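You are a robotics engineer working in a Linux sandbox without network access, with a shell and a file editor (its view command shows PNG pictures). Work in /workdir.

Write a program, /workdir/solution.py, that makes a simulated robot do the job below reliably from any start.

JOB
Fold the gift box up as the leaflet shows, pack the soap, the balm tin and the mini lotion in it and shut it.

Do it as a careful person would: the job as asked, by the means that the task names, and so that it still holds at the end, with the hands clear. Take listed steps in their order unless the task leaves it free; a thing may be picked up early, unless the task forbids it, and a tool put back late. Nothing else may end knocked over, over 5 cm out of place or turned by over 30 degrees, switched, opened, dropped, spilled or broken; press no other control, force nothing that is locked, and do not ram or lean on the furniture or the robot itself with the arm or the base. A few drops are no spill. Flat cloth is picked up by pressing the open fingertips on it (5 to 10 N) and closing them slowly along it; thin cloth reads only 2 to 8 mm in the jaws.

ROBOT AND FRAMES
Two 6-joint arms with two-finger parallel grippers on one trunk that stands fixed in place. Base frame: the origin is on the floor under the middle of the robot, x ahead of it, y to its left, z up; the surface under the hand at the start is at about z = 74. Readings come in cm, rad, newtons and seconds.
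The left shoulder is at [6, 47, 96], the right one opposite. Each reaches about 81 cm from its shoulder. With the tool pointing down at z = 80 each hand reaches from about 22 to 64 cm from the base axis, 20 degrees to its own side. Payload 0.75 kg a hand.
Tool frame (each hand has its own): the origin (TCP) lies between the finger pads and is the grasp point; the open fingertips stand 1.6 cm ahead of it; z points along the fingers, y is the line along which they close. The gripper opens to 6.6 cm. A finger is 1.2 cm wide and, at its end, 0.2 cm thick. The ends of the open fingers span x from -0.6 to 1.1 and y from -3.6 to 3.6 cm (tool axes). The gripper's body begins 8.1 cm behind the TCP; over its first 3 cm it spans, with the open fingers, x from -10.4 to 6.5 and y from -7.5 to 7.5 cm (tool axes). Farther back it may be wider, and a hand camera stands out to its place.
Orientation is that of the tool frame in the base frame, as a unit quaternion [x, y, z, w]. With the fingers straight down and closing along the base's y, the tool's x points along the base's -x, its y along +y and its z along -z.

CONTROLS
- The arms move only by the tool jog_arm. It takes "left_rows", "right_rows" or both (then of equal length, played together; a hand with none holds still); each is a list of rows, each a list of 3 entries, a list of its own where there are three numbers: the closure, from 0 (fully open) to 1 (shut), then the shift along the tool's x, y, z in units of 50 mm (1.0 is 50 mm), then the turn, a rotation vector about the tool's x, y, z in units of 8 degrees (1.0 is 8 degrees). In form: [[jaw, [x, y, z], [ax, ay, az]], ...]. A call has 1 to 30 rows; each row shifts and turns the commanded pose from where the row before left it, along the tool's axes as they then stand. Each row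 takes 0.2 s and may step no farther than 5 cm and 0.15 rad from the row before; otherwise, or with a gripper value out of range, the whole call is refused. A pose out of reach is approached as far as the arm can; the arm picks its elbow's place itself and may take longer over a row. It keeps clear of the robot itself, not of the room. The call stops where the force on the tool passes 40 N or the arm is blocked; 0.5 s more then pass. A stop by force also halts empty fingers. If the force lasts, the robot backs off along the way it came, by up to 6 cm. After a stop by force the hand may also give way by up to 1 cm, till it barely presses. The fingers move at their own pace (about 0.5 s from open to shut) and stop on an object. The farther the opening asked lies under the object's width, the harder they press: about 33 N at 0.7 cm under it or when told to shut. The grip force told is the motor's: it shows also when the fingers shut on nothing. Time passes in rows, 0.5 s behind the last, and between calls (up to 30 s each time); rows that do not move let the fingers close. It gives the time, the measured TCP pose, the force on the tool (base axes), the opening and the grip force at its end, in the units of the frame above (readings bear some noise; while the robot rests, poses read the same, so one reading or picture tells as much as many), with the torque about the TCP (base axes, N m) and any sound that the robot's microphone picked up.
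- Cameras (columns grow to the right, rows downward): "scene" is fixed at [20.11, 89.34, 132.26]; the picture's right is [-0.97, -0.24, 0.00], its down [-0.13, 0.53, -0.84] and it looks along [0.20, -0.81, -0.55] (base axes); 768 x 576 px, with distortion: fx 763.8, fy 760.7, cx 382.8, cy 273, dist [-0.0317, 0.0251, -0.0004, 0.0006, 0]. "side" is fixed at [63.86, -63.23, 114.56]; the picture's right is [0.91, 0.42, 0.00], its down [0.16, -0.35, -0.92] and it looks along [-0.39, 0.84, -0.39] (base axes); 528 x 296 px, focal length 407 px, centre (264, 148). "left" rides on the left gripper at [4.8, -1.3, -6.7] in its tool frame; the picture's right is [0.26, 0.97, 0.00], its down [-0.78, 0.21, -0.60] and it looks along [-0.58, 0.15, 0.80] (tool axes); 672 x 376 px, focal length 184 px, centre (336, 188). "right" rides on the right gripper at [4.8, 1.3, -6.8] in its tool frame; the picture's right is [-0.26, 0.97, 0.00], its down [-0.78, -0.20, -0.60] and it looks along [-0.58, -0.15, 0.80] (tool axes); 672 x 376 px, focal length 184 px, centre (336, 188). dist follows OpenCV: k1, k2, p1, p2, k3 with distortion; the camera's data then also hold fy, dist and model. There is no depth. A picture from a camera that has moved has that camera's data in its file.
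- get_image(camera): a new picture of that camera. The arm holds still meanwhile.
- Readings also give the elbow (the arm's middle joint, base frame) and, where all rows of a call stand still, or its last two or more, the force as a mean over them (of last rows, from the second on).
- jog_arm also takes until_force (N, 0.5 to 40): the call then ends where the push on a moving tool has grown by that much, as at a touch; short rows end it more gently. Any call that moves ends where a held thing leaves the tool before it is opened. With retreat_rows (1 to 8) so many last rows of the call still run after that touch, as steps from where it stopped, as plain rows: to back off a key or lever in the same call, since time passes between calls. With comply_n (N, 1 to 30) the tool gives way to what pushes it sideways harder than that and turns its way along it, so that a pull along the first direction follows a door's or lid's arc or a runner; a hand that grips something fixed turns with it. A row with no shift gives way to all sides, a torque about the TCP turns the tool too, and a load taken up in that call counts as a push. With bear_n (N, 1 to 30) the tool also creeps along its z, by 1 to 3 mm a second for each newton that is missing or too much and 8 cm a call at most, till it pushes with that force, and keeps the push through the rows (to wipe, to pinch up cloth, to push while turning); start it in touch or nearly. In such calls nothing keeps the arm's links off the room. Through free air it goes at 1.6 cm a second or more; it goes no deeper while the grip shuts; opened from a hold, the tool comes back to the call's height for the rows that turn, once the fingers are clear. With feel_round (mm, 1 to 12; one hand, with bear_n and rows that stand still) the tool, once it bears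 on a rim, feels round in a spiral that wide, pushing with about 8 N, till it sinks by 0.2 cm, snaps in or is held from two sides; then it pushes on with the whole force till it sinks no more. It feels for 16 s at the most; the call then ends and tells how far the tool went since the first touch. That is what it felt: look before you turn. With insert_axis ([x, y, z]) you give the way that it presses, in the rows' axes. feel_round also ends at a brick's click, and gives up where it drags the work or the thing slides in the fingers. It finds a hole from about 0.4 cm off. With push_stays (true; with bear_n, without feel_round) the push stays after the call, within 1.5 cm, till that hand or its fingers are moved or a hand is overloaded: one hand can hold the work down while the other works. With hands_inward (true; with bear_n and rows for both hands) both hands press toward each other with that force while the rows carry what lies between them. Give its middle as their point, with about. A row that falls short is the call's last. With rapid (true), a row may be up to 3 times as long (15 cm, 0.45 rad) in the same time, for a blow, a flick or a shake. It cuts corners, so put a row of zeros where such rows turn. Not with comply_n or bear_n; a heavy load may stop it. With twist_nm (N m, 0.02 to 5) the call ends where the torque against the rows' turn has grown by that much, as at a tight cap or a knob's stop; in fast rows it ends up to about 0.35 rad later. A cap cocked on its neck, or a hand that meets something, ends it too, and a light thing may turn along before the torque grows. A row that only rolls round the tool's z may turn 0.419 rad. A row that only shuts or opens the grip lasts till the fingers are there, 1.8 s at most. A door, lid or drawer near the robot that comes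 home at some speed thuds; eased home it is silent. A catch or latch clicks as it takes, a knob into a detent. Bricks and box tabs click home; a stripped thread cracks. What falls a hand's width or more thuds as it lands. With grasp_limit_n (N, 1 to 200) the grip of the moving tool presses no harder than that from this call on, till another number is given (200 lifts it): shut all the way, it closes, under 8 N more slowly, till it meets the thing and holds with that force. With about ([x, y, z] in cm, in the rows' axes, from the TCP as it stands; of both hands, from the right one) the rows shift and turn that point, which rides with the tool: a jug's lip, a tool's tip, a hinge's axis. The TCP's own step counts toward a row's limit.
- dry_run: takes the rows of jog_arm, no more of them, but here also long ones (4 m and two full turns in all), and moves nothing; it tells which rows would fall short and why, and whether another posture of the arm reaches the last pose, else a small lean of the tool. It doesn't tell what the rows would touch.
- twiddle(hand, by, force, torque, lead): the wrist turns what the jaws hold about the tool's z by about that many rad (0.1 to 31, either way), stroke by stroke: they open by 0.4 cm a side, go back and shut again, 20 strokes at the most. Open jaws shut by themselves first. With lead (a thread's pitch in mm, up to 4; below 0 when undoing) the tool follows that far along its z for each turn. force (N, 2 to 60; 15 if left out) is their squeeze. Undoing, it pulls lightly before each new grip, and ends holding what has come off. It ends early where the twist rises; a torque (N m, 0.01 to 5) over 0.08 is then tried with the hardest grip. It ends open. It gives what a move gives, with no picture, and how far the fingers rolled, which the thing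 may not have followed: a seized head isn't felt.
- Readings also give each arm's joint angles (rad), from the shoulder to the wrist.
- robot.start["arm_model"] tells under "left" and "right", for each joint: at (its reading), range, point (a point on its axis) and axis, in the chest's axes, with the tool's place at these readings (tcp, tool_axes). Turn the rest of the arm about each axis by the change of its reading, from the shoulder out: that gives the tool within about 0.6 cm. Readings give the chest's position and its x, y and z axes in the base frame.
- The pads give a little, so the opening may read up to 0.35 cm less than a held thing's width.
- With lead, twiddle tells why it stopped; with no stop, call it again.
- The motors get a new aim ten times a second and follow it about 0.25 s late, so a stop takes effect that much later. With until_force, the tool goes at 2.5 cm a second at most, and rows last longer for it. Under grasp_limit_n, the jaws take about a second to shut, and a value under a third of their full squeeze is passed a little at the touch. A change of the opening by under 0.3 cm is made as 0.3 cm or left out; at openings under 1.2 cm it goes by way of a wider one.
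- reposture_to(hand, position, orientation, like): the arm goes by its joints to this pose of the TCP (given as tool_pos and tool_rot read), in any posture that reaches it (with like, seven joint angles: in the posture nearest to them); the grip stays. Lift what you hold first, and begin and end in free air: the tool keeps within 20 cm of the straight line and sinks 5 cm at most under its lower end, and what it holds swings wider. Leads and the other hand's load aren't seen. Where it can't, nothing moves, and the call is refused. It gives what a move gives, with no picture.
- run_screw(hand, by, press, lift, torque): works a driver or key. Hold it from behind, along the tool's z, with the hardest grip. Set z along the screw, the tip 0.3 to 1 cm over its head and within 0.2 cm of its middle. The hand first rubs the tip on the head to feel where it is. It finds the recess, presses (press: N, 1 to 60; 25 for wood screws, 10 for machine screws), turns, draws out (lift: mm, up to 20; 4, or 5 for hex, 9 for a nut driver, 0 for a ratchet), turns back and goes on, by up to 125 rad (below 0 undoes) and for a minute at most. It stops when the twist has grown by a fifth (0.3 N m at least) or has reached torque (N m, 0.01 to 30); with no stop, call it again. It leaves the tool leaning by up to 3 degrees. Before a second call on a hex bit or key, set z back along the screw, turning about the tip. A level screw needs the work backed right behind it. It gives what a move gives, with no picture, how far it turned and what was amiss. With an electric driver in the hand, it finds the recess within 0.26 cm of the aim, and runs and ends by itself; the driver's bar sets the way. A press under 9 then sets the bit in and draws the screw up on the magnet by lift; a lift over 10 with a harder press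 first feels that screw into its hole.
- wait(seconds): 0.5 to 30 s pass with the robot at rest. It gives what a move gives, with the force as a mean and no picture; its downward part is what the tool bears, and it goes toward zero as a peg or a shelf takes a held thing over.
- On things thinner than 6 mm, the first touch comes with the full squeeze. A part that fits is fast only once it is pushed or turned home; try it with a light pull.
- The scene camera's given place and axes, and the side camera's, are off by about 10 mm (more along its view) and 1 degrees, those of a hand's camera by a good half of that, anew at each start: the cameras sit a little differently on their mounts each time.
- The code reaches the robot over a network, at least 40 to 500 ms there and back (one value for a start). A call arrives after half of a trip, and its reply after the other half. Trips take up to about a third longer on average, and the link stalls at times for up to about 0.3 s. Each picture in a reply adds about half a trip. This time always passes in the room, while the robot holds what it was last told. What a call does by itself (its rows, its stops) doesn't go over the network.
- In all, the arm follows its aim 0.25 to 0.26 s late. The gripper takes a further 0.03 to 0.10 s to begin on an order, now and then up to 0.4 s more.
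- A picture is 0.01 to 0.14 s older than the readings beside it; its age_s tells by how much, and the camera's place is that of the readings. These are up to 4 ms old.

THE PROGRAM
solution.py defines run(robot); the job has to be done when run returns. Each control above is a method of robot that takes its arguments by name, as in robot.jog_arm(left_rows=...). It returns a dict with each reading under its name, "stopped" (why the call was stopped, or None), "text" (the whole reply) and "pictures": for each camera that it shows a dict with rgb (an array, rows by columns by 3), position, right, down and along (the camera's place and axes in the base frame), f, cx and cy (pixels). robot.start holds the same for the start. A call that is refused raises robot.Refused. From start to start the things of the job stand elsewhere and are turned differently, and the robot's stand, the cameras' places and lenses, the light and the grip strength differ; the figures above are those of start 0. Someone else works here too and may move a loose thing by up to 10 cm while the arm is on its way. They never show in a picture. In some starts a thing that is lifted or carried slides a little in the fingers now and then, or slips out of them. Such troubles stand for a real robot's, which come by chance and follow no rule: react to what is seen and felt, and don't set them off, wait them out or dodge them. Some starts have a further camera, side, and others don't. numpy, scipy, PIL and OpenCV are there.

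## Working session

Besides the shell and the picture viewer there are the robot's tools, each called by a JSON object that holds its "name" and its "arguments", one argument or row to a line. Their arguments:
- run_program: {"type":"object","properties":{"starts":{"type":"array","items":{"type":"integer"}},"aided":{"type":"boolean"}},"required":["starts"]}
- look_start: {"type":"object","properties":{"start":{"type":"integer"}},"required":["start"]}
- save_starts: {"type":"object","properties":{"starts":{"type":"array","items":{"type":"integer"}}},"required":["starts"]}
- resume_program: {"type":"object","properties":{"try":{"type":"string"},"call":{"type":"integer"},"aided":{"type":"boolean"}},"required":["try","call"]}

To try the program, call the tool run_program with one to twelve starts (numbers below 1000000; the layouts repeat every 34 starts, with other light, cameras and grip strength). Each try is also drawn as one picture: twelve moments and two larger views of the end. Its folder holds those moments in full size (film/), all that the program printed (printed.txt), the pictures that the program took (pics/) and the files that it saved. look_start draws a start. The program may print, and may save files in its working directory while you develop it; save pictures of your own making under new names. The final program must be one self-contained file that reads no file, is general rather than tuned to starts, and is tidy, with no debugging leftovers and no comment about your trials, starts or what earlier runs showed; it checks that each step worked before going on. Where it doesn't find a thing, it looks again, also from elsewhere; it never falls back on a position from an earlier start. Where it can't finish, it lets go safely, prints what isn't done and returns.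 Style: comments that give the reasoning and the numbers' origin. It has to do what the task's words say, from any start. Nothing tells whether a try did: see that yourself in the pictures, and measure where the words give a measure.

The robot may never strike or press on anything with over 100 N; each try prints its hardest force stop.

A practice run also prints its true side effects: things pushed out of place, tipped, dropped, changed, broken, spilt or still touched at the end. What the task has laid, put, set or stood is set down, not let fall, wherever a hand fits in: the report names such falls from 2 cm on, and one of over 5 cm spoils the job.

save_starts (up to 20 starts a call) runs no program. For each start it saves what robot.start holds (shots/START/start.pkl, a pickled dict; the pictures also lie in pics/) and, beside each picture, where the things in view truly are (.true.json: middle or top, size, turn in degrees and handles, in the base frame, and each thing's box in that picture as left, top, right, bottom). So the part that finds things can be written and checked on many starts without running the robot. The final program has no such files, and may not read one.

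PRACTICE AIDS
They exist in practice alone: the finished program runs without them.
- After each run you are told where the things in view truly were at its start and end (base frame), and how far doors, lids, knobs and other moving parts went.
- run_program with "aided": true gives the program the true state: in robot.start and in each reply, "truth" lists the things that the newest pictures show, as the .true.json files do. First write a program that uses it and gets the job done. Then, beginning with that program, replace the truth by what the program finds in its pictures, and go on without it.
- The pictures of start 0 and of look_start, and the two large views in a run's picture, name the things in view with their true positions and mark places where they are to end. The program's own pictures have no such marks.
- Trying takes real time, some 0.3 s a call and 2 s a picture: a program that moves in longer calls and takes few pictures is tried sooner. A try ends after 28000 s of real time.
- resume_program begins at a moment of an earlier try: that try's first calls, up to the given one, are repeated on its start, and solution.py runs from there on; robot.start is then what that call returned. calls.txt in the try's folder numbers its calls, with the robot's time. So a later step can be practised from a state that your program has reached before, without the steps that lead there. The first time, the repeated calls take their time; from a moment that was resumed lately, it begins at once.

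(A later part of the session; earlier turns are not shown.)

```bash
cd /workdir && dev/sum 100 | cut -c1-700; n=$(grep -n "== .* crease_front" runs/100_start234/log.txt | cut -d: -f1); tail -n +$n runs/100_start234/log.txt | cut -c1-250 | head -70
```

```text
## 100_start228 {'front wall': 2} {'l!/S': 5}
   #337 lift_to<carry BUMP row 5 (right hand): the held thing left the tool; FINISHED t=864 bw=87 f=86 l=93 wt=88
## 100_start229 {'blank': 4, 'far side': 2, 'front wall': 2} {'l!/S': 4, 'L/s!': 1}
   FINISHED t=909 bw=88 f=86 l=93 wt=90
## 100_start230 {'far side': 2, 'near side': 4, 'front wall': 2} {'l!/S': 4}
   FINISHED t=1029 bw=88 f=88 l=92 wt=89
## 100_start231 {'front wall': 2, 'lid': 2} {'l!/S': 4}
   FINISHED t=947 bw=87 f=86 l=93 wt=92
## 100_start232 {'blank': 6, 'front wall': 2} {'l!/S': 4}
   FINISHED t=885 bw=89 f=86 l=94 wt=88
## 100_start233 {'blank': 5, 'front wall': 2} {'l!/S': 3}
   #145 OFF nfe+8; #154 OFF nfe+8; FINISHED t=854 bw=87 f=89 l=90 wt=91
## 100_start234 {'far side': 2, 'front wall': 5} {'L/s!': 4}
   #183 OFF fw+10; #200 OFF ns+9; #233 OFF fw+8 ns+15; #252 LOOK LSLSl!s!LSLSLs!; #252 OFF fw+11 ns+16; STOPPED roll_front Stuck('the front wall does not lock') ['run:2206', 'roll_front:1493', '_repeat:2173', 'repeat:1076']
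## 100_start235 {'near side': 2, 'front wall': 2} {'l!/S': 3}
   FINISHED t=846 bw=87 f=88 l=91 wt=91
## 100_start236 {'near side': 2, 'front wall': 2} {'l!/S': 4}
   FINISHED t=809 bw=88 f=87 l=93 wt=89
## 100_start237 {'front wall': 2} {'l!/S': 4}
   FINISHED t=905 bw=87 f=87 l=93 wt=87
## 100_start238 {'near side': 2, 'front wall': 2} {'l!/S': 3}
   FINISHED t=872 bw=88 f=87 l=93 wt=89
## 100_start239 {'front wall': 2} {'l!/S': 3}
   FINISHED t=902 bw=87 f=87 l=93 wt=88
== #165 t=356 crease_front
-- #165 t=356 try: the front wall does not stay folded
#169 pinch<act2 l -8.6,-0.3,2.0 e 0.3,-0.3,0.1 F -1,-0,1 w0.19 | 0.2,-0.0,-0.0 fbe=87 ffe=87 fs=86 nbe=87 nfe=87 ns=85  
#170 slide<act2 l -8.9,-0.0,2.0 e 0.0,-0.0,0.1 F -1,2,3 w0.19 | -0.0,0.3,0.0 fbe=87 ffe=87 fs=86 nbe=87 nfe=87 ns=86  
#173 hold<act2 r 5.5,-15.5,-0.0 e 0.0,-0.2,-0.3 F -3,-6,18 w0.00 | -0.0,0.2,0.0 fbe=87 ffe=87 fs=86 nbe=87 nfe=87 ns=86  
#174 swing<act2 l -9.1,-6.3,7.2 e -0.2,0.4,-0.1 F -1,5,2 w0.21 | -0.1,-4.3,1.0 T69 fbe=87 ffe=87 fs=86 fw=67 nbe=87 nfe=86 ns=85  
#176 swing<act2 l -9.2,-2.2,5.5 e -0.3,0.1,-0.1 F 4,-4,-4 w0.21 | -0.3,-0.9,1.0 T32 fbe=87 ffe=86 fs=86 fw=29 nbe=87 nfe=86 ns=85  
#177 act2<crease_front r 5.3,-17.9,10.5 e -0.2,0.1,-0.5 F 5,3,-1 w0.00 | -0.4,-1.1,0.0 T32 fbe=87 ffe=86 fs=86 fw=32 nbe=87 nfe=86 ns=86  
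#178 swing<act2 l -8.9,-0.0,2.0 e 0.0,-0.0,0.1 F 0,-1,3 w0.25 | -0.1,0.0,-1.0 fbe=87 ffe=86 fs=86 fw=32 nbe=87 nfe=86 ns=85  
#179 act2<crease_front l -8.8,0.0,2.0 e 0.1,0.0,0.1 F -0,-0,4 w0.19 r -6.2,-27.2,13.5 e 0.1,0.1,-0.5 F 2,3,-2 w0.00 | -0.1,0.1,-1.0 fbe=87 ffe=86 fs=86 fw=32 nbe=87 nfe=86 ns=85  
#180 slide<act2 l -8.6,0.1,2.0 e 0.3,0.1,0.1 F -0,3,5 w0.19 | 0.2,0.5,1.0 fbe=87 ffe=86 fs=86 fw=32 nbe=87 nfe=86 ns=85  
#181 act2<crease_front l -9.0,0.4,8.9 e -0.1,0.4,-0.1 F 0,1,-2 w3.32 | 0.1,0.4,0.0 fbe=87 ffe=86 fs=86 fw=32 nbe=87 nfe=86 ns=85  
#183 LOOK SLSLSL at 38.5,13.0,13.4 fw=42 OFF fw+10 | 0.0,-0.0,-0.4 fbe=87 ffe=86 fs=86 fw=32 nbe=87 nfe=86 ns=85
== #183 t=403 roll_front
-- #183 t=403 try: the front wall does not lock
#186 hold<roll_strip l -0.6,4.4,0.1 e -0.1,0.1,-0.2 F -3,7,21 w0.00 | 0.1,-0.1,-0.4 fbe=87 ffe=86 fs=86 fw=32 nbe=87 nfe=86 ns=85  
#190 roll_strip<act2 r -1.4,-6.9,1.4 e 1.1,-2.0,-0.5 F -4,-4,2 w2.75 | 0.1,-0.1,-0.4 fbe=87 ffe=86 fs=86 fw=23 nbe=86 nfe=86 ns=85  
#191 seat_tabs<act2 l -0.5,4.4,0.1 e -0.0,0.1,-0.1 F -3,5,13 w0.00 r -1.9,-6.7,3.3 e 0.6,-0.1,0.9 F 4,4,1 w0.00 | 0.1,-0.2,-0.4 fbe=87 ffe=86 fs=86 fw=28 nbe=86 nfe=88 ns=76  
#192 seat_tabs<act2 r -1.8,-6.7,3.3 e 0.7,-0.1,0.9 F 4,4,1 w0.00 | 0.1,-0.2,-0.4 fbe=87 ffe=86 fs=86 fw=28 nbe=86 nfe=88 ns=76  
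#195 seat_tabs<act2 l 6.0,-5.6,3.1 e -0.3,0.6,-2.0 F -2,1,2 w0.00 | 0.1,-0.2,-0.4 fbe=87 ffe=86 fs=86 fw=28 nbe=86 nfe=89 ns=77  
#196 seat_tabs<act2 l 9.7,-0.1,10.4 e 0.7,-0.1,0.4 F 5,-5,-1 w0.00 | 0.1,-0.2,-0.4 fbe=87 ffe=86 fs=86 fw=28 nbe=86 nfe=88 ns=77  
#197 seat_tabs<act2 r -5.3,-6.9,8.9 e 0.1,-0.3,-0.1 F 1,1,-3 | 0.0,-0.2,-0.4 fbe=87 ffe=86 fs=86 fw=28 nbe=86 nfe=87 ns=77  
#200 LOOK LSLSLs! at 38.5,12.7,12.6 iw=111 fw=35 OFF fw+7 wt+49 iw+111 ns+9 | 0.0,0.0,0.4 fbe=87 ffe=86 fs=86 fw=28 nbe=86 nfe=87 ns=77
-- #200 t=442 try: the front wall does not lock
#203 hold<roll_strip l -0.8,4.5,0.0 e -0.3,0.2,-0.2 F -4,7,22 w0.00 | 0.1,-0.1,0.4 fbe=87 ffe=86 fs=86 fw=28 nbe=86 nfe=87 ns=77  
#206 roll_strip<act2 r -3.5,-6.0,3.9 e -1.0,1.0,0.2 F -4,-4,1 | 0.2,-0.2,0.4 fbe=87 ffe=86 fs=86 fw=28 nbe=86 nfe=99 ns=77  
#207 seat_tabs<act2 l -0.7,4.4,0.0 e -0.2,0.1,-0.2 F -3,5,14 w0.00 r -2.5,-6.4,2.6 e -0.0,0.1,0.2 F -2,-4,2 w0.00 | 0.2,-0.2,0.4 fbe=87 ffe=86 fs=86 fw=28 nbe=86 nfe=124 ns=85  
#208 seat_tabs<act2 r -2.6,-6.3,2.6 e -0.1,0.2,0.2 F -2,-4,3 w0.00 | 0.2,-0.2,0.4 fbe=87 ffe=86 fs=86 fw=28 nbe=86 nfe=124 ns=85  
#211 seat_tabs<act2 l 6.1,-5.3,3.3 e -0.2,0.6,-1.8 F 0,-1,0 w0.00 | 0.2,-0.3,-0.6 fbe=87 ffe=86 fs=86 fw=28 nbe=86 nfe=125 ns=85  
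#212 seat_tabs<act2 l 9.5,-0.2,10.2 e 0.5,-0.2,0.2 F 5,-4,-1 w0.00 | 0.2,-0.2,-0.6 fbe=87 ffe=86 fs=86 fw=28 nbe=86 nfe=125 ns=85  
#213 seat_tabs<act2 r -5.7,-6.5,8.8 e -0.3,0.1,-0.2 F 0,1,-3 | -1.1,0.4,-4.6 fbe=86 ffe=86 fs=86 fw=28 nbe=86 nfe=87 ns=82  
#216 LOOK LSLSLs! at 37.4,13.2,8.1 iw=-0 fw=26 OFF wt+50 ns+4 | 0.1,-0.0,-0.1 fbe=86 ffe=86 fs=86 fw=28 nbe=86 nfe=87 ns=82
-- #216 t=477 try: the front wall does not lock
#219 hold<roll_strip l -0.6,4.4,0.1 e -0.1,0.1,-0.2 F -4,6,20 w0.00 | 0.3,-0.2,-0.1 fbe=86 ffe=86 fs=86 fw=29 nbe=86 nfe=87 ns=82  
#223 roll_strip<act2 r -1.9,-6.5,1.1 e 0.6,-1.6,-0.8 F -2,-5,2 w2.75 | 0.3,-0.2,-0.1 fbe=86 ffe=86 fs=86 fw=20 nbe=86 nfe=87 ns=82  
#224 seat_tabs<act2 l -0.6,4.4,0.1 e -0.1,0.1,-0.2 F -3,4,12 w0.00 r -2.5,-6.5,2.9 e 0.0,0.1,0.5 F 3,5,1 w0.19 | 0.3,-0.2,-0.1 fbe=86 ffe=86 fs=86 fw=23 nbe=86 nfe=91 ns=71  
#225 seat_tabs<act2 r -2.5,-6.5,2.9 e 0.0,0.1,0.5 F 4,4,-2 w0.21 | 0.3,-0.2,-0.1 fbe=86 ffe=86 fs=86 fw=23 nbe=86 nfe=90 ns=71  
#228 seat_tabs<act2 l 5.9,-5.4,3.2 e -0.4,0.6,-1.9 F -0,-0,1 w0.00 | 0.3,-0.3,-0.1 fbe=86 ffe=86 fs=86 fw=23 nbe=86 nfe=91 ns=71  
#229 seat_tabs<act2 l 9.3,-0.0,10.1 e 0.3,-0.0,0.1 F 5,-4,-2 w0.00 | 0.2,-0.3,-0.1 fbe=86 ffe=86 fs=86 fw=23 nbe=86 nfe=91 ns=71  
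#230 seat_tabs<act2 r -5.7,-6.7,8.5 e -0.3,-0.2,-0.5 F 1,0,-2 | 0.2,-0.3,-0.1 fbe=86 ffe=86 fs=86 fw=23 nbe=86 nfe=87 ns=71  
#233 LOOK LSLSLs! at 37.5,12.9,7.8 iw=93 fw=30 OFF fw+8 wt+51 iw+94 ns+15 | 0.0,-0.0,0.2 fbe=86 ffe=86 fs=86 fw=23 nbe=86 nfe=87 ns=71
-- #233 t=516 try: the front wall does not lock
#236 hold<roll_strip l -0.8,4.5,0.1 e -0.3,0.2,-0.2 F -6,7,24 w0.00 | 0.1,-0.0,0.2 fbe=86 ffe=86 fs=86 fw=23 nbe=86 nfe=87 ns=71  
#239 roll_strip<act2 r -1.7,-5.5,2.1 e 0.8,-0.5,0.2 F -3,-5,2 w2.77 | 0.2,-0.1,0.2 fbe=86 ffe=86 fs=86 fw=23 nbe=86 nfe=81 ns=77  
#240 seat_tabs<act2 l -0.7,4.3,0.0 e -0.2,0.0,-0.2 F -3,4,14 w0.00 r -2.1,-5.9,3.6 e 0.4,0.7,1.2 F 3,5,2 w0.00 | 0.3,-0.3,0.2 fbe=86 ffe=86 fs=86 fw=23 nbe=86 nfe=97 ns=70  
#241 seat_tabs<act2 r -2.1,-5.9,3.6 e 0.4,0.7,1.2 F 3,4,0 w0.00 | 0.3,-0.3,0.2 fbe=86 ffe=86 fs=86 fw=23 nbe=86 nfe=97 ns=70  
#244 seat_tabs<act2 l 6.1,-5.0,3.5 e -0.2,0.4,-1.6 F 1,-0,1 w0.00 | 0.2,-0.3,0.2 fbe=86 ffe=86 fs=86 fw=23 nbe=86 nfe=97 ns=70  
#245 seat_tabs<act2 l 9.4,-0.2,10.3 e 0.4,-0.2,0.3 F 6,-4,-1 w0.00 | 0.2,-0.3,0.2 fbe=86 ffe=86 fs=86 fw=23 nbe=86 nfe=97 ns=70  
#246 seat_tabs<act2 r -5.4,-6.1,9.4 e 0.0,0.5,0.4 F 1,1,-2 | 0.2,-0.3,0.2 fbe=86 ffe=86 fs=86 fw=23 nbe=86 nfe=87 ns=70  
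#252 LOOK LSLSl!s!LSLSLs! at 37.6,12.5,7.4 iw=88 fw=34 OFF fw+11 wt+51 iw+89 ns+16 | 0.1,0.0,0.6 fbe=86 ffe=86 fs=86 fw=23 nbe=86 nfe=87 ns=70
STOPPED roll_front Stuck('the front wall does not lock') ['run:2206', 'roll_front:1493', '_repeat:2173', 'repeat:1076']
#253 let_go<run l -3.2,12.4,25.0 e -0.1,0.1,-0.0 F -1,0,1 | 0.1,0.0,0.6 fbe=86 ffe=86 fs=86 fw=23 nbe=86 nfe=87 ns=70  
#254 let_go<run l -3.2,12.4,25.0 e -0.1,0.1,-0.0 F -0,1,0 | 0.1,0.0,0.6 fbe=86 ffe=86 fs=86 fw=23 nbe=86 nfe=87 ns=70  
#256 let_go<run r -5.3,-5.6,10.0 e 0.1,0.1,0.3 F -1,-2,-0 | 0.1,0.0,0.6 fbe=86 ffe=86 fs=86 fw=23 nbe=86 nfe=87 ns=70  
#257 let_go<run r -8.2,-5.6,13.9 e 0.1,0.2,0.3 F 2,6,-1 | 0.1,0.0,0.6 fbe=86 ffe=86 fs=86 fw=23 nbe=86 nfe=87 ns=70  
```

```bash
cd /workdir; wc -l src/*.py; cat src/4_folding.py
```

```text
   232 src/1_base.py
   491 src/2_vision.py
   334 src/3_moving.py
   539 src/4_folding.py
   497 src/5_job.py
  2093 total
# ------------------------------------------------------------------------------------------------ folding

class Folder(Hands):
    """The leaflet's steps. Places on the table are (x, y, heading) at which both arms reach the step's work."""

    def repeat(self, what, tries, done, act):
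        """Act, which ends with a look, until done() holds. After a mishap the hands let go and look anew."""
        for _ in range(tries):
            if done():
                return
            try:
                act()
            except Bumped:
                self.let_go()
                self.park(self.right)
                self.overlook()
                self.look(2, 8)
        if not done():
            raise Stuck(what)

    def fold(self, crease, enough, tries, act):
        """Work a crease till it is seen to rest at enough degrees."""
        self.repeat(f'the {crease.replace("_", " ")} does not stay folded', tries,
                    lambda: self.world.angle(crease) >= enough, act)
        self.doubts = {}

    @staticmethod
    def check_pinch(arm):
        if not 0.1 < arm.width < 1.3:       # one layer of card reads 0.2, the doubled front wall 0.85
            raise Bumped(f'the {arm.hand} hand does not have the card')

    def pinch(self, arm, point, R):
        """Take the box by one of its walls."""
        self.over(arm, point, R, TIP, 3.6)
        self.to(arm, opening=0, n=5)
        self.go()
        self.check_pinch(arm)
        self.pinching = arm

    def slide(self, x, y, yaw, tilt=0):
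        """Move the pinched box, its back raised by tilt about the front wall's foot."""
        arm, foot = self.pinching, V(0, -HALF_Y - CARD / 2, 0)
        point, R = self.at(arm), self.attitude(arm)
        self.world.put(V(x, y, TABLE) + rz(yaw) @ (foot - rot(EX, tilt) @ foot), yaw, tilt)
        self.origin, self.B = self.world.box()
        self.to(arm, point, R, step=1.5)
        self.go()

    def stand_box(self, x, y, yaw):
        """Have the box stand free at about this place. Unless a hand has it, the left one takes the near wall."""
        def act():
            if not self.pinching:
                self.park(self.right)
                self.pinch(self.left, V(-8.85, -1, 3.1), lean(0, 10))
            self.slide(x, y, yaw)
            self.release(self.pinching)
            self.go()
            self.look_at_lid()

        self.repeat('the box does not stay in place', 4, lambda: not self.pinching
                    and norm(self.origin[:2] - (x, y)) < 2.5 and abs(self.world.yaw - yaw) < 8, act)

    def bend(self, crease, pose, top, rest, seconds, opening, z):
        """Pinch a small panel with the left hand, turn it about its crease, hold it there and ease it back.

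        pose gives the fingertips' place and orientation for an angle of the crease.
        """
        arm, start = self.left, self.world.angle(crease)
        self.doubts = {crease: between(-18, 102)}
        point, R = pose(start)
        self.over(arm, point - 4 * R[:, 2], R, TIP, opening, z)
        self.to(arm, point)
        self.go(settle=True)
        self.to(arm, opening=0, n=4)
        self.go()
        self.check_pinch(arm)
        for angle in np.linspace(start, top, 24):
            self.to(arm, *pose(angle), n=1)
        self.go()
        self.robot.wait(seconds=seconds)
        self.check_pinch(arm)
        self.world.folded(crease, rest, 4)
        self.doubts = {crease: between(rest - 28, rest + 12)}
        for angle in np.linspace(top, rest, 10)[1:]:
            self.to(arm, *pose(angle), n=1)
        self.release(arm, 2.3, z)
        self.go()

    # ---- the blank goes to where both hands reach it

    def reaching(self, arm, point):
        """Fingers down, leaning toward the shoulder as far as the distance asks for."""
        way = (SHOULDER[arm.hand] - self.base(point)) * (1, 1, 0)
        angle, way = np.interp(norm(way), (50, 58, 65, 70, 75), (0, 15, 28, 40, 50)), unit(way) @ self.B
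        return frame(-EZ * cosd(angle) - way * sind(angle), way)

    def drag(self, x, y, yaw):
        """Two fingers press on the flat card, far apart, and take it along against the table's friction of 0.3."""
        # On the front strip, as near to the right shoulder as keeps the hand off the robot's own platform.
        along = next((X for X in (-6, -3, 0, 3) if self.base((X, -14.5, 0))[0] > 30), 6)
        # The card turns about the left finger, so that one presses less: its load brakes the turn.
        spots = {self.left: (V(0, 12, CARD), 8), self.right: (V(along, -14.5, CARD), 14)}
        for arm, (spot, _) in spots.items():
            R = self.reaching(arm, spot)
            self.over(arm, spot + 0.8 * EZ, R, lowest_tip(R), 0)
        for arm, (spot, force) in spots.items():
            self.to(arm, spot, force=-force * EZ)
        self.go()
        start, goal = V(*self.origin[:2], self.world.yaw), V(x, y, yaw)
        for x, y, yaw in np.linspace(start, goal, int(norm((goal - start) * (1, 1, 0.2))) + 3)[1:]:
            self.world.put((x, y, TABLE), yaw)
            self.origin, self.B = self.world.box()
            for arm, (spot, force) in spots.items():
                way = spot - self.at(arm)
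                pull = 0.2 * way / max(norm(way), 0.3)
                self.to(arm, spot, self.reaching(arm, spot), force=force * (pull - EZ), n=1)
        self.go()
        for arm in self.arms:
            self.up(arm, 10)
        self.go()
        self.look(2, 8)

    def place(self, goal, cm, degrees):
        self.repeat('the blank does not slide into reach', 12,
                    lambda: norm(self.origin[:2] - goal[:2]) < cm and abs(self.world.yaw - goal[2]) < degrees,
                    lambda: self.drag(*goal))

    def place_blank(self):
        # Not farther to the right than need be, where the board is.
        self.home = V(41.3, np.clip(self.origin[1] + 0.5, 19.5, 21.5), 2)
        self.place(self.home, 1, 3)

    # ---- the side walls

    # The left hand's lean, and where along the crease it lifts and pushes. The outer finger is the lower one.
    # It lifts nearly in line with the holding hand, or the card would turn about that.
    SIDE_WORK = {'far': (lean(12, 25), -4.5, 1), 'near': (lean(-9, 36), -4.5, 2)}

    def arc(self, hinge, out, angle, radius, inward=0, onward=0, **how):
        """The left fingertip to a point round a side wall's crease, pushing toward the crease and round it."""
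        along, normal = out * cosd(angle) + EZ * sind(angle), EZ * cosd(angle) - out * sind(angle)
        self.to(self.left, hinge + along * radius + EZ * (1 - cosd(angle)) * CARD / 2,
                force=onward * normal - inward * along, **how)

    def butt(self, R, hinge, out):
        """Set the outer finger on the table beside the wall's edge, then close the jaws till it presses on the edge.

        The jaws move it more finely than the arm could, which sticks on the table.
        """
        arm, point = self.left, hinge + out * (SIDE + 0.45)
        close_by = norm(self.at(arm) - point) < 8
        self.over(arm, point + 0.7 * EZ, R, lowest_tip(R, out, OPEN), OPEN, 2.5 if close_by else 9)
        self.to(arm, point - 0.15 * EZ, force=-2 * EZ)
        self.go()
        for squeeze in (1.2, 0.8, 0.8):
            arm.meant = arm.q       # along the fingers the arm is stiff: it must not be asked to go on
            gap = (self.at(arm) - hinge) @ out - SIDE
            if gap < -0.03 and squeeze < 1:
                break
            self.to(arm, self.at(arm) - 0.05 * EZ, R, force=-5 * out - 3 * EZ,
                    opening=max(1.5, arm.width - 2 * max(gap, 0) - squeeze), n=4)
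            self.go()
            arm.tip = lowest_tip(R, out, arm.width)
        arm.meant = arm.q

    def pry(self, end, height):
        """No fingertip gets under flat card, so lift the wall's edge by friction till the crease keeps a gap.

        The pad's friction on card is about 0.35, so the 15 N on the edge carry the 3 N that the crease resists
        with; the holding hand pushes back with half of it. Tells whether the edge stayed on the finger.
        """
        (R, y, _), out, holder = self.SIDE_WORK[end], EX * SIDES[end], self.right
        self.butt(R, out * HALF_X + EY * y, out)
        hinge, weight = self.at(self.left) - out * SIDE, holder.force[2] * EZ
        self.to(holder, force=weight + 8 * out, n=3)
        self.arc(hinge, out, 0, SIDE, 10.5, -3, n=1)
        rise, missing, held = 0, height, True
        for _ in range(3):
            if held and missing > 0.15:
                full = rise + missing
                while rise < full:      # slowly at first, while the joints' friction turns round
                    rise = min(rise + 0.1 + 0.4 * min(rise, 0.8), full)
                    self.arc(hinge, out, math.degrees(rise / SIDE), SIDE, min(15, 10.5 + 4.5 * rise),
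                             min(1.2 + 0.4 * rise, 10 * rise - 2), n=1)
                self.go()
                now = self.at(self.left, measured=True)
                held, missing = norm(now - hinge) > SIDE - 0.8, height - now[2]
        rest = max(3, 0.55 * math.degrees(rise / SIDE) - 4)
        self.to(holder, force=weight, n=3)
        self.arc(hinge, out, rest, SIDE, 4.4, n=4)
        self.arc(hinge, out, rest, SIDE + 0.9, tip=lowest_tip(R, out, OPEN), opening=OPEN, n=3)
        self.go()
        return held

    def swing(self, end, *stages):
        """Swing a side wall up on the finger through these (angle, radius), with the force that its crease asks.

        From the arm's lag, the crease resists with 5 N cm, and 0.16 more for each degree.
        """
        out = EX * SIDES[end]
        for angle, radius in stages:
            self.arc(out * HALF_X + EY * self.SIDE_WORK[end][2], out, angle, radius,
                     3 * (angle < 35), (5 + 0.16 * angle) / np.interp(angle, (68, 92), (4.5, 3.8)))

    def scoop(self, end):
        """Slide the fingertip into the gap and lift the wall."""
        (R, _, y), out = self.SIDE_WORK[end], EX * SIDES[end]
        self.butt(R, out * HALF_X + EY * y, out)
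        self.swing(end, (3, 4.1), (10, 4.1), (20, 4), (30, 3.9), (40, 3.7), (55, 3.6), (68, 3.6))
        self.go()

    def overbend(self, end):
        """Press the wall over as far as its ears allow, 142 degrees, and let it come back slowly."""
        out = EX * SIDES[end]
        hinge = out * HALF_X + EY * self.SIDE_WORK[end][2]
        self.swing(end, *((angle, 3.9) for angle in range(80, 141, 12)))
        self.arc(hinge, out, 142, 3.9, 0, 10.5)     # 12 N would bend the ears backward
        self.go()
        self.robot.wait(seconds=25)
        for angle in (135, 122, 110, *range(103, 65, -6)):
            self.arc(hinge, out, angle, 4, 0, max(0, angle - 85) / 10, n=1)
        self.arc(hinge, out, 62, 6.4)
        self.up(self.left)
        self.go()
        for ear in ('_front_ear', '_back_ear'):
            self.world.folded(end + ear, -8, 2)       # the floor has bent them back a little

    def raise_side(self, end):
        crease, out, (R, _, y) = end + '_side', EX * SIDES[end], self.SIDE_WORK[end]
        height = 1.7        # cm at the edge, or 22 degrees, of which 6 stay

        def act():
            nonlocal height
            self.place(self.home + (-0.3, 0, 2), 1.5, 6)
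            self.hold(self.right, -1, -6, lean(-20, -42), 24)
            self.doubts = {crease: between(0, 100)}
            angle = min(self.world.angle(crease), 80) - 12
            if angle > 3:
                self.over(self.left, out * (HALF_X + 6.4 * cosd(angle)) + EY * y + EZ * 6.4 * sind(angle),
                          R, lowest_tip(R, out, OPEN), OPEN)
                self.arc(out * HALF_X + EY * y, out, angle, 3.9)
                self.swing(end, *((a, 3.8) for a in np.arange(angle + 12, 75, 12)))
            else:
                held = self.pry(end, height)
                self.look()
                if not held or height < 1.3:        # a slip undoes the set: go up in smaller stages
                    height = height + 0.8 if held else max(1.1, height - 0.35)
                    return
                self.scoop(end)
                self.look()
                if self.world.angle(crease) < 45:
                    return
            self.overbend(end)
            self.look()

        self.fold(crease, 76, 12, act)

    def raise_sides(self):
        self.raise_side('far')
        self.up(self.left)
        self.left.travel(self.base((-11.5, 9, 9)), self.B @ self.SIDE_WORK['near'][0], TIP, OPEN)
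        self.raise_side('near')

    # ---- the ears

    def fold_ear(self, end, which):
        s, e, crease = SIDES[end], 1 if which == 'back' else -1, f'{end}_{which}_ear'
        up, inward = V(s * cosd(86), 0, sind(86)), V(-s * sind(86), 0, cosd(86))    # the side walls rest at about 85

        def pose(angle):
            along = e * EY * cosd(angle) + inward * sind(angle)
            return (V(s * HALF_X, e * EAR_Y, CARD / 2) + 2.7 * up + 4.5 * along,
                    frame(along * sind(11) - up * cosd(11), s * along))

        def act():
            self.place(self.home + (-0.8, 0, 3), 2, 7)
            self.hold(self.right, 0, -15.4, lean(0, -34, EY), 18)
            self.bend(crease, pose, 150, 88, 4, 4, 9)
            self.world.folded(end + '_side', self.world.angle(end + '_side'), 4)
            self.look()

        self.fold(crease, 75, 4, act)

    def fold_ears(self):
        for end, which in (('far', 'back'), ('near', 'back'), ('near', 'front'), ('far', 'front')):
            self.fold_ear(end, which)

    # ---- the front wall

    ROLLING = (38.5, 12.5, 13)
    FRONT_CREASES = ('front_wall', 'wall_top', 'inner_wall')
    SPRUNG, LOCKED = (52, 50, 60), (90, 88, 92)    # their angles if the rolled wall is let go too early, and at home

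    def crease_front(self):
        """The right hand holds the front strip flat while the left tips the box over it by the near wall."""
        hinge, point, R = V(0, -HALF_Y, CARD / 2), V(-8.9, 0, 1.9), rot(EY, -4) @ lean(0, 36)

        def swing(start, end, n, **options):
            for angle in np.linspace(start, end, n + 1)[1:]:
                self.to(self.left, hinge + rot(EX, angle) @ (point - hinge), rot(EX, angle) @ R, n=1)
            self.go(**options)

        def act():
            self.park(self.right)
            self.pinch(self.left, point, R)
            self.slide(*self.home)
            self.hold(self.right, 5.5, -15.3, lean(-16, -31, EY), 15)
            self.doubts = {'front_wall': between(0, 60)}
            swing(0, 74, 11)
            self.robot.wait(seconds=6)
            swing(74, 36, 6)        # where the crease carries nothing, so that the holder can leave
            self.up(self.right, 3)
            self.to(self.right, (5.5, -18, 11))
            self.go()
            # If the wall has slid in the fingers, the box lands early: a light grip lets it slide back.
            self.to(self.left, n=2)
            swing(36, 0, 9, grasp_limit_n=5)
            self.world.folded('front_wall', 30, 5)
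            self.right.travel(V(36, -8, 88), self.B @ self.attitude(self.right))
            self.to(self.left, n=2)
            self.go(grasp_limit_n=200)
            self.slide(*self.ROLLING)
            self.release(self.left, 3.3, back=0)
            self.go()
            self.look(1, 3)

        self.fold('front_wall', 22, 5, act)

    @staticmethod
    def roll(wall, strip, moment=22):
        """The right hand's inner finger on the inner wall: the front wall raised, and the strip turned in, so far.

        The finger stays 3.3 cm out on the inner wall; a shorter lever jams on the ears. Meanwhile the jaws open,
        so that the outer finger comes down outside the front wall. By the arm's lag, these creases resist with
        22 N cm when they are first bent, and with half of that a second time.
        """
        def along(angle):
            return rot(EX, -angle) @ -EY

        inward = along(180 + strip)
        point = (FRONT * EZ + TOP * along(90 + np.clip(strip - 10, 0, 90)) + 3.3 * along(90 + strip)
                 - inward * CARD / 2)
        opening = np.interp(strip, (0, 60, 100, 160), (0, point[1] + 1.8, point[1] + 1, point[1] + 0.8))
        angle = min(45, np.interp(strip, (0, 40, 100, 160), (45, 28, 10, -3)) + 90 - wall)
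        R = rot(EX, angle) @ rot(EY, -np.interp(angle, (10, 45), (27, 10))) @ DOWN      # clear of the left hand
        force = moment / (3.3 + TOP * (strip < 100) + FRONT * (wall < 91))
        Q = rot(EX, 90 - wall)
        return dict(point=V(-2.5, -HALF_Y, CARD / 2) + Q @ point, R=R, opening=opening,
                    tip=TIP + EY * np.sign(R[1, 1]) * opening / 2, force=force * Q @ inward)

    @staticmethod
    def prop(wall, gap=0):
        """The right hand's outer finger under the front wall, with the jaws wide astride a strip that has a set."""
        R, Q = rot(EX, 45) @ rot(EY, -10) @ DOWN, rot(EX, 90 - wall)
        return dict(point=V(-2.5, -HALF_Y, CARD / 2) + Q @ V(0, -CARD / 2 - gap, 3.6), R=R, opening=OPEN,
                    tip=TIP - EY * np.sign(R[1, 1]) * OPEN / 2, force=4 * (gap == 0) * Q @ EY)

    def roll_strip(self):
        """Raise the front wall, then turn the strip in over the ears; turned in earlier, it would land before them."""
        wall = self.world.angle('front_wall') - 7
        strip = max(0, self.world.angle('wall_top') + self.world.angle('inner_wall'))
        self.expect_front(self.SPRUNG, 5)
        self.hold(self.left, -0.5, 4.3, lean(3, 38), 17)
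        start = self.roll(wall, strip) if strip < 30 else self.prop(wall, 0.5)
        way_in = V(0, 2.3, -0.3) if strip < 30 else 4 * start['R'][:, 2]
        self.over(self.right, start['point'] - way_in, start['R'], start['tip'], start['opening'], 11)
        if strip >= 30:
            self.to(self.right, **start)
        for angle in np.linspace(wall, 90, 5):
            self.to(self.right, **self.roll(angle, strip) if strip < 30 else self.prop(angle), n=3)
        for angle in np.arange(160, strip + 5, -20)[::-1]:
            self.to(self.right, **self.roll(91, angle, 22 if strip < 100 else 11), n=3)
        self.go()

    def seat_tabs(self):
        """The right hand pinches the doubled wall, and the left one presses its top till both tabs click.

        The top slopes up to its inner edge, where alone a push has a lever: the left fingertips lie across it.
        """
        left, right = self.arms
        point, R = V(-2.5, -6.56, 2.4), rot(EY, -36) @ DOWN
        self.to(left, force=0.6 * self.B.T @ left.force, n=2)       # the box has to yield to the jaws
        for lower in (0, 0.8, 1.1):     # where the jaws don't get shut, a lower grip has the longer lever
            if lower:
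                self.to(right, opening=2.2, n=2)
                self.to(right, point - (lower + 0.5) * EZ, n=3)
            # The tabs drag on the floor, so the finger rises as the jaws shut: its friction lifts them.
            self.to(right, point + (0.2 - lower) * EZ, tip=TIP, force=2 * EZ, opening=0, n=5)
            self.to(right, point - lower * EZ, R, n=5)
            self.go()
            if right.width < 1:
                break
        self.to(right, n=2)
        self.go(grasp_limit_n=12)       # enough against the crease, and the inner wall can still slide
        edge = V(6.3, self.at(right, measured=True)[1] + 0.5, 5.1)
        self.over(left, edge + EZ, lean(21, 11), TIP, 0)
        for force in (14, 22, 30):
            self.to(left, edge, force=-force * EZ)
            self.go()
            if self.clicks >= 2 or self.at(left, measured=True)[2] < FRONT - 1:     # or the finger has slid off
                break
        if self.clicks:     # that is 10 degrees short of square; free of the jaws, the wall goes all the way home
            self.to(left, force=-22 * EZ, n=1)
            self.to(right, opening=2.2, n=6)
            self.go()
        self.up(left, 7)
        self.to(left, (9, 0, 10))
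        self.go()
        self.release(right, 2.6 if self.clicks else OPEN)       # a wall that springs open would cling to the fingers
        self.go(grasp_limit_n=200)

    def expect_front(self, angles, spread):
        for crease, angle in zip(self.FRONT_CREASES, angles):
            self.world.folded(crease, angle, spread)

    def roll_front(self):
        def act():
            self.stand_box(*self.ROLLING)
            self.clicks = 0
            self.doubts = {self.FRONT_CREASES: (self.SPRUNG, self.LOCKED),
                           'inner_wall': between(0, 112), 'front_wall': between(30, 96)}
            if self.world.angle('front_wall') < 85:
                self.roll_strip()
            else:
                self.pinch(self.right, V(-2.5, -6.56, 2.4), rot(EY, -36) @ DOWN)
            self.seat_tabs()
            if self.clicks:
                self.doubts = {'front_wall': between(30, 96)}
                self.expect_front(self.LOCKED, 0.1)
                for end in SIDES:       # the wall draws the ears down, and with them the side walls upright
                    self.world.folded(end + '_side', 89, 0.1)
                    self.world.folded(end + '_front_ear', 90, 0.1)
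            self.overlook()
            self.look(1, 3)

        self.repeat('the front wall does not lock', 4, lambda: self.clicks and self.world.angle('front_wall') > 84, act)
        self.expect_front(self.LOCKED, 0.1)
        self.doubts = {}

    # ---- the back wall, the wings and the flap

    flap_rests = between(-14, 6)        # before it is folded; the hand bends it back a little at the wings

    def present(self, x, y, yaw, tilt=0):
        """The right hand takes the front wall, leaning away from the lid's work, and sets the box ready."""
        if self.pinching is not self.right:
            point, R = V(-4, -6.56, 2.7), rot(EY, -36) @ DOWN
            if not all(self.right.reaches(self.base(point + z * EZ), self.B @ R) for z in (0, 6)):
                self.stand_box(40, 12, yaw)
            self.pinch(self.right, point, R)
        elif norm(self.origin[:2] - (x, y)) < 1 and abs(self.B[2, 1] - sind(tilt)) < 0.06:
            return
        self.slide(x, y, yaw, tilt)
        self.look_at_lid()

    def look_at_lid(self):
        """The flap's edge is easily taken for the front wall's, so it is sought only where it can rest."""
        self.overlook()
        for crease, spread in (('back_wall', 6), ('lid', 4)):
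            self.world.folded(crease, self.world.angle(crease), spread)
        self.look(1, 3, flap=self.flap_rests)

    def raise_back(self):
        """The box is tipped so that the left finger gets under the flap, and that pushes lid and back wall up."""
        left, right = self.arms
        foot, hinge = V(0, -HALF_Y - CARD / 2, 0), V(0, HALF_Y, CARD / 2)

        def act():
            self.present(42, 13, 5)
            self.doubts = {'back_wall': between(0, 72)}
            point, R = self.at(right), self.attitude(right)

            def move(tilt, angle, n, push=0):
                Q = rot(EX, tilt)
                self.to(right, foot + Q @ (point - foot), Q @ R, n=n)
                self.to(left, foot + Q @ (hinge + rot(EX, angle) @ V(0, 19, -CARD / 2) - foot),
                        force=rot(EX, tilt + angle) @ EZ * push, n=n)

            left.travel(self.base((0, 31, 22)), self.B @ lean(0, 45, EY), TIP, 0)
            self.to(left, (0, 31, 14))
            self.go(settle=True)
            self.to(left, (0, 32, 8))
            self.to(right, foot + rot(EX, 20) @ (point - foot), rot(EX, 20) @ R)
            self.go()
            self.to(left, (0, 25, 8))
            self.go()
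            for tilt, angle in ((20, 5), (20, 15), (20, 25), (15, 40), (8, 57), (0, 75), (0, 87), (0, 99)):
                move(tilt, angle, 3, 1)
            self.go()
            self.robot.wait(seconds=8)
            for angle in range(90, 39, -10):
                move(0, angle, 2)
            self.to(left, (0, 26, 16))
            self.look_at_lid()

        self.fold('back_wall', 28, 3, act)

    def lid(self, more=0):
        """The middle of the lid's crease, the way to its free edge, and its normal, if the back wall gives by more."""
        back = self.world.angle('back_wall') + more
        Q = rot(EX, back + self.world.angle('lid'))
        return V(0, HALF_Y, CARD / 2) + rot(EX, back) @ EY * BACK, Q @ EY, Q @ EZ

    def fold_wing(self, end):
        s, crease = SIDES[end], end + '_wing'

        def pose(angle):
            hinge, along, normal = self.lid()
            out = s * EX * cosd(angle) + normal * sind(angle)
            return hinge + 9.2 * along + s * EX * WING_X + 2.6 * out, frame(-along * cosd(33) - out * sind(33), -out)

        def act():
            self.present(43, 13, 14, 16)    # tipped, since the hand has to come along the lid from above
            self.bend(crease, pose, 150, 88, 20, 5.3, 21)
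            self.look_at_lid()

        self.fold(crease, 82, 4, act)

    def fold_flap(self):
        def pose(angle):        # near the end the lid is pulled back, so that the hand doesn't come out level
            back = min(0, 38 - self.world.angle('back_wall'))
            hinge, along, normal = self.lid(np.interp(angle, (60, 110), (0, back)))
            out = along * cosd(angle) + normal * sind(angle)
            return hinge + LID * along + 2 * EX + 1.6 * out, frame(EX * sind(5) - out * cosd(5), -EX)

        def act():
            self.present(41, 14, 5)
            self.bend('flap', pose, 110, 66, 2, 5.3, 21)
            self.look_at_lid()

        self.fold('flap', 45, 4, act)
        self.flap_rests = between(42, 94)

    def fold_lid_tabs(self):
        self.fold_wing('far')
        self.fold_wing('near')
        self.fold_flap()
```

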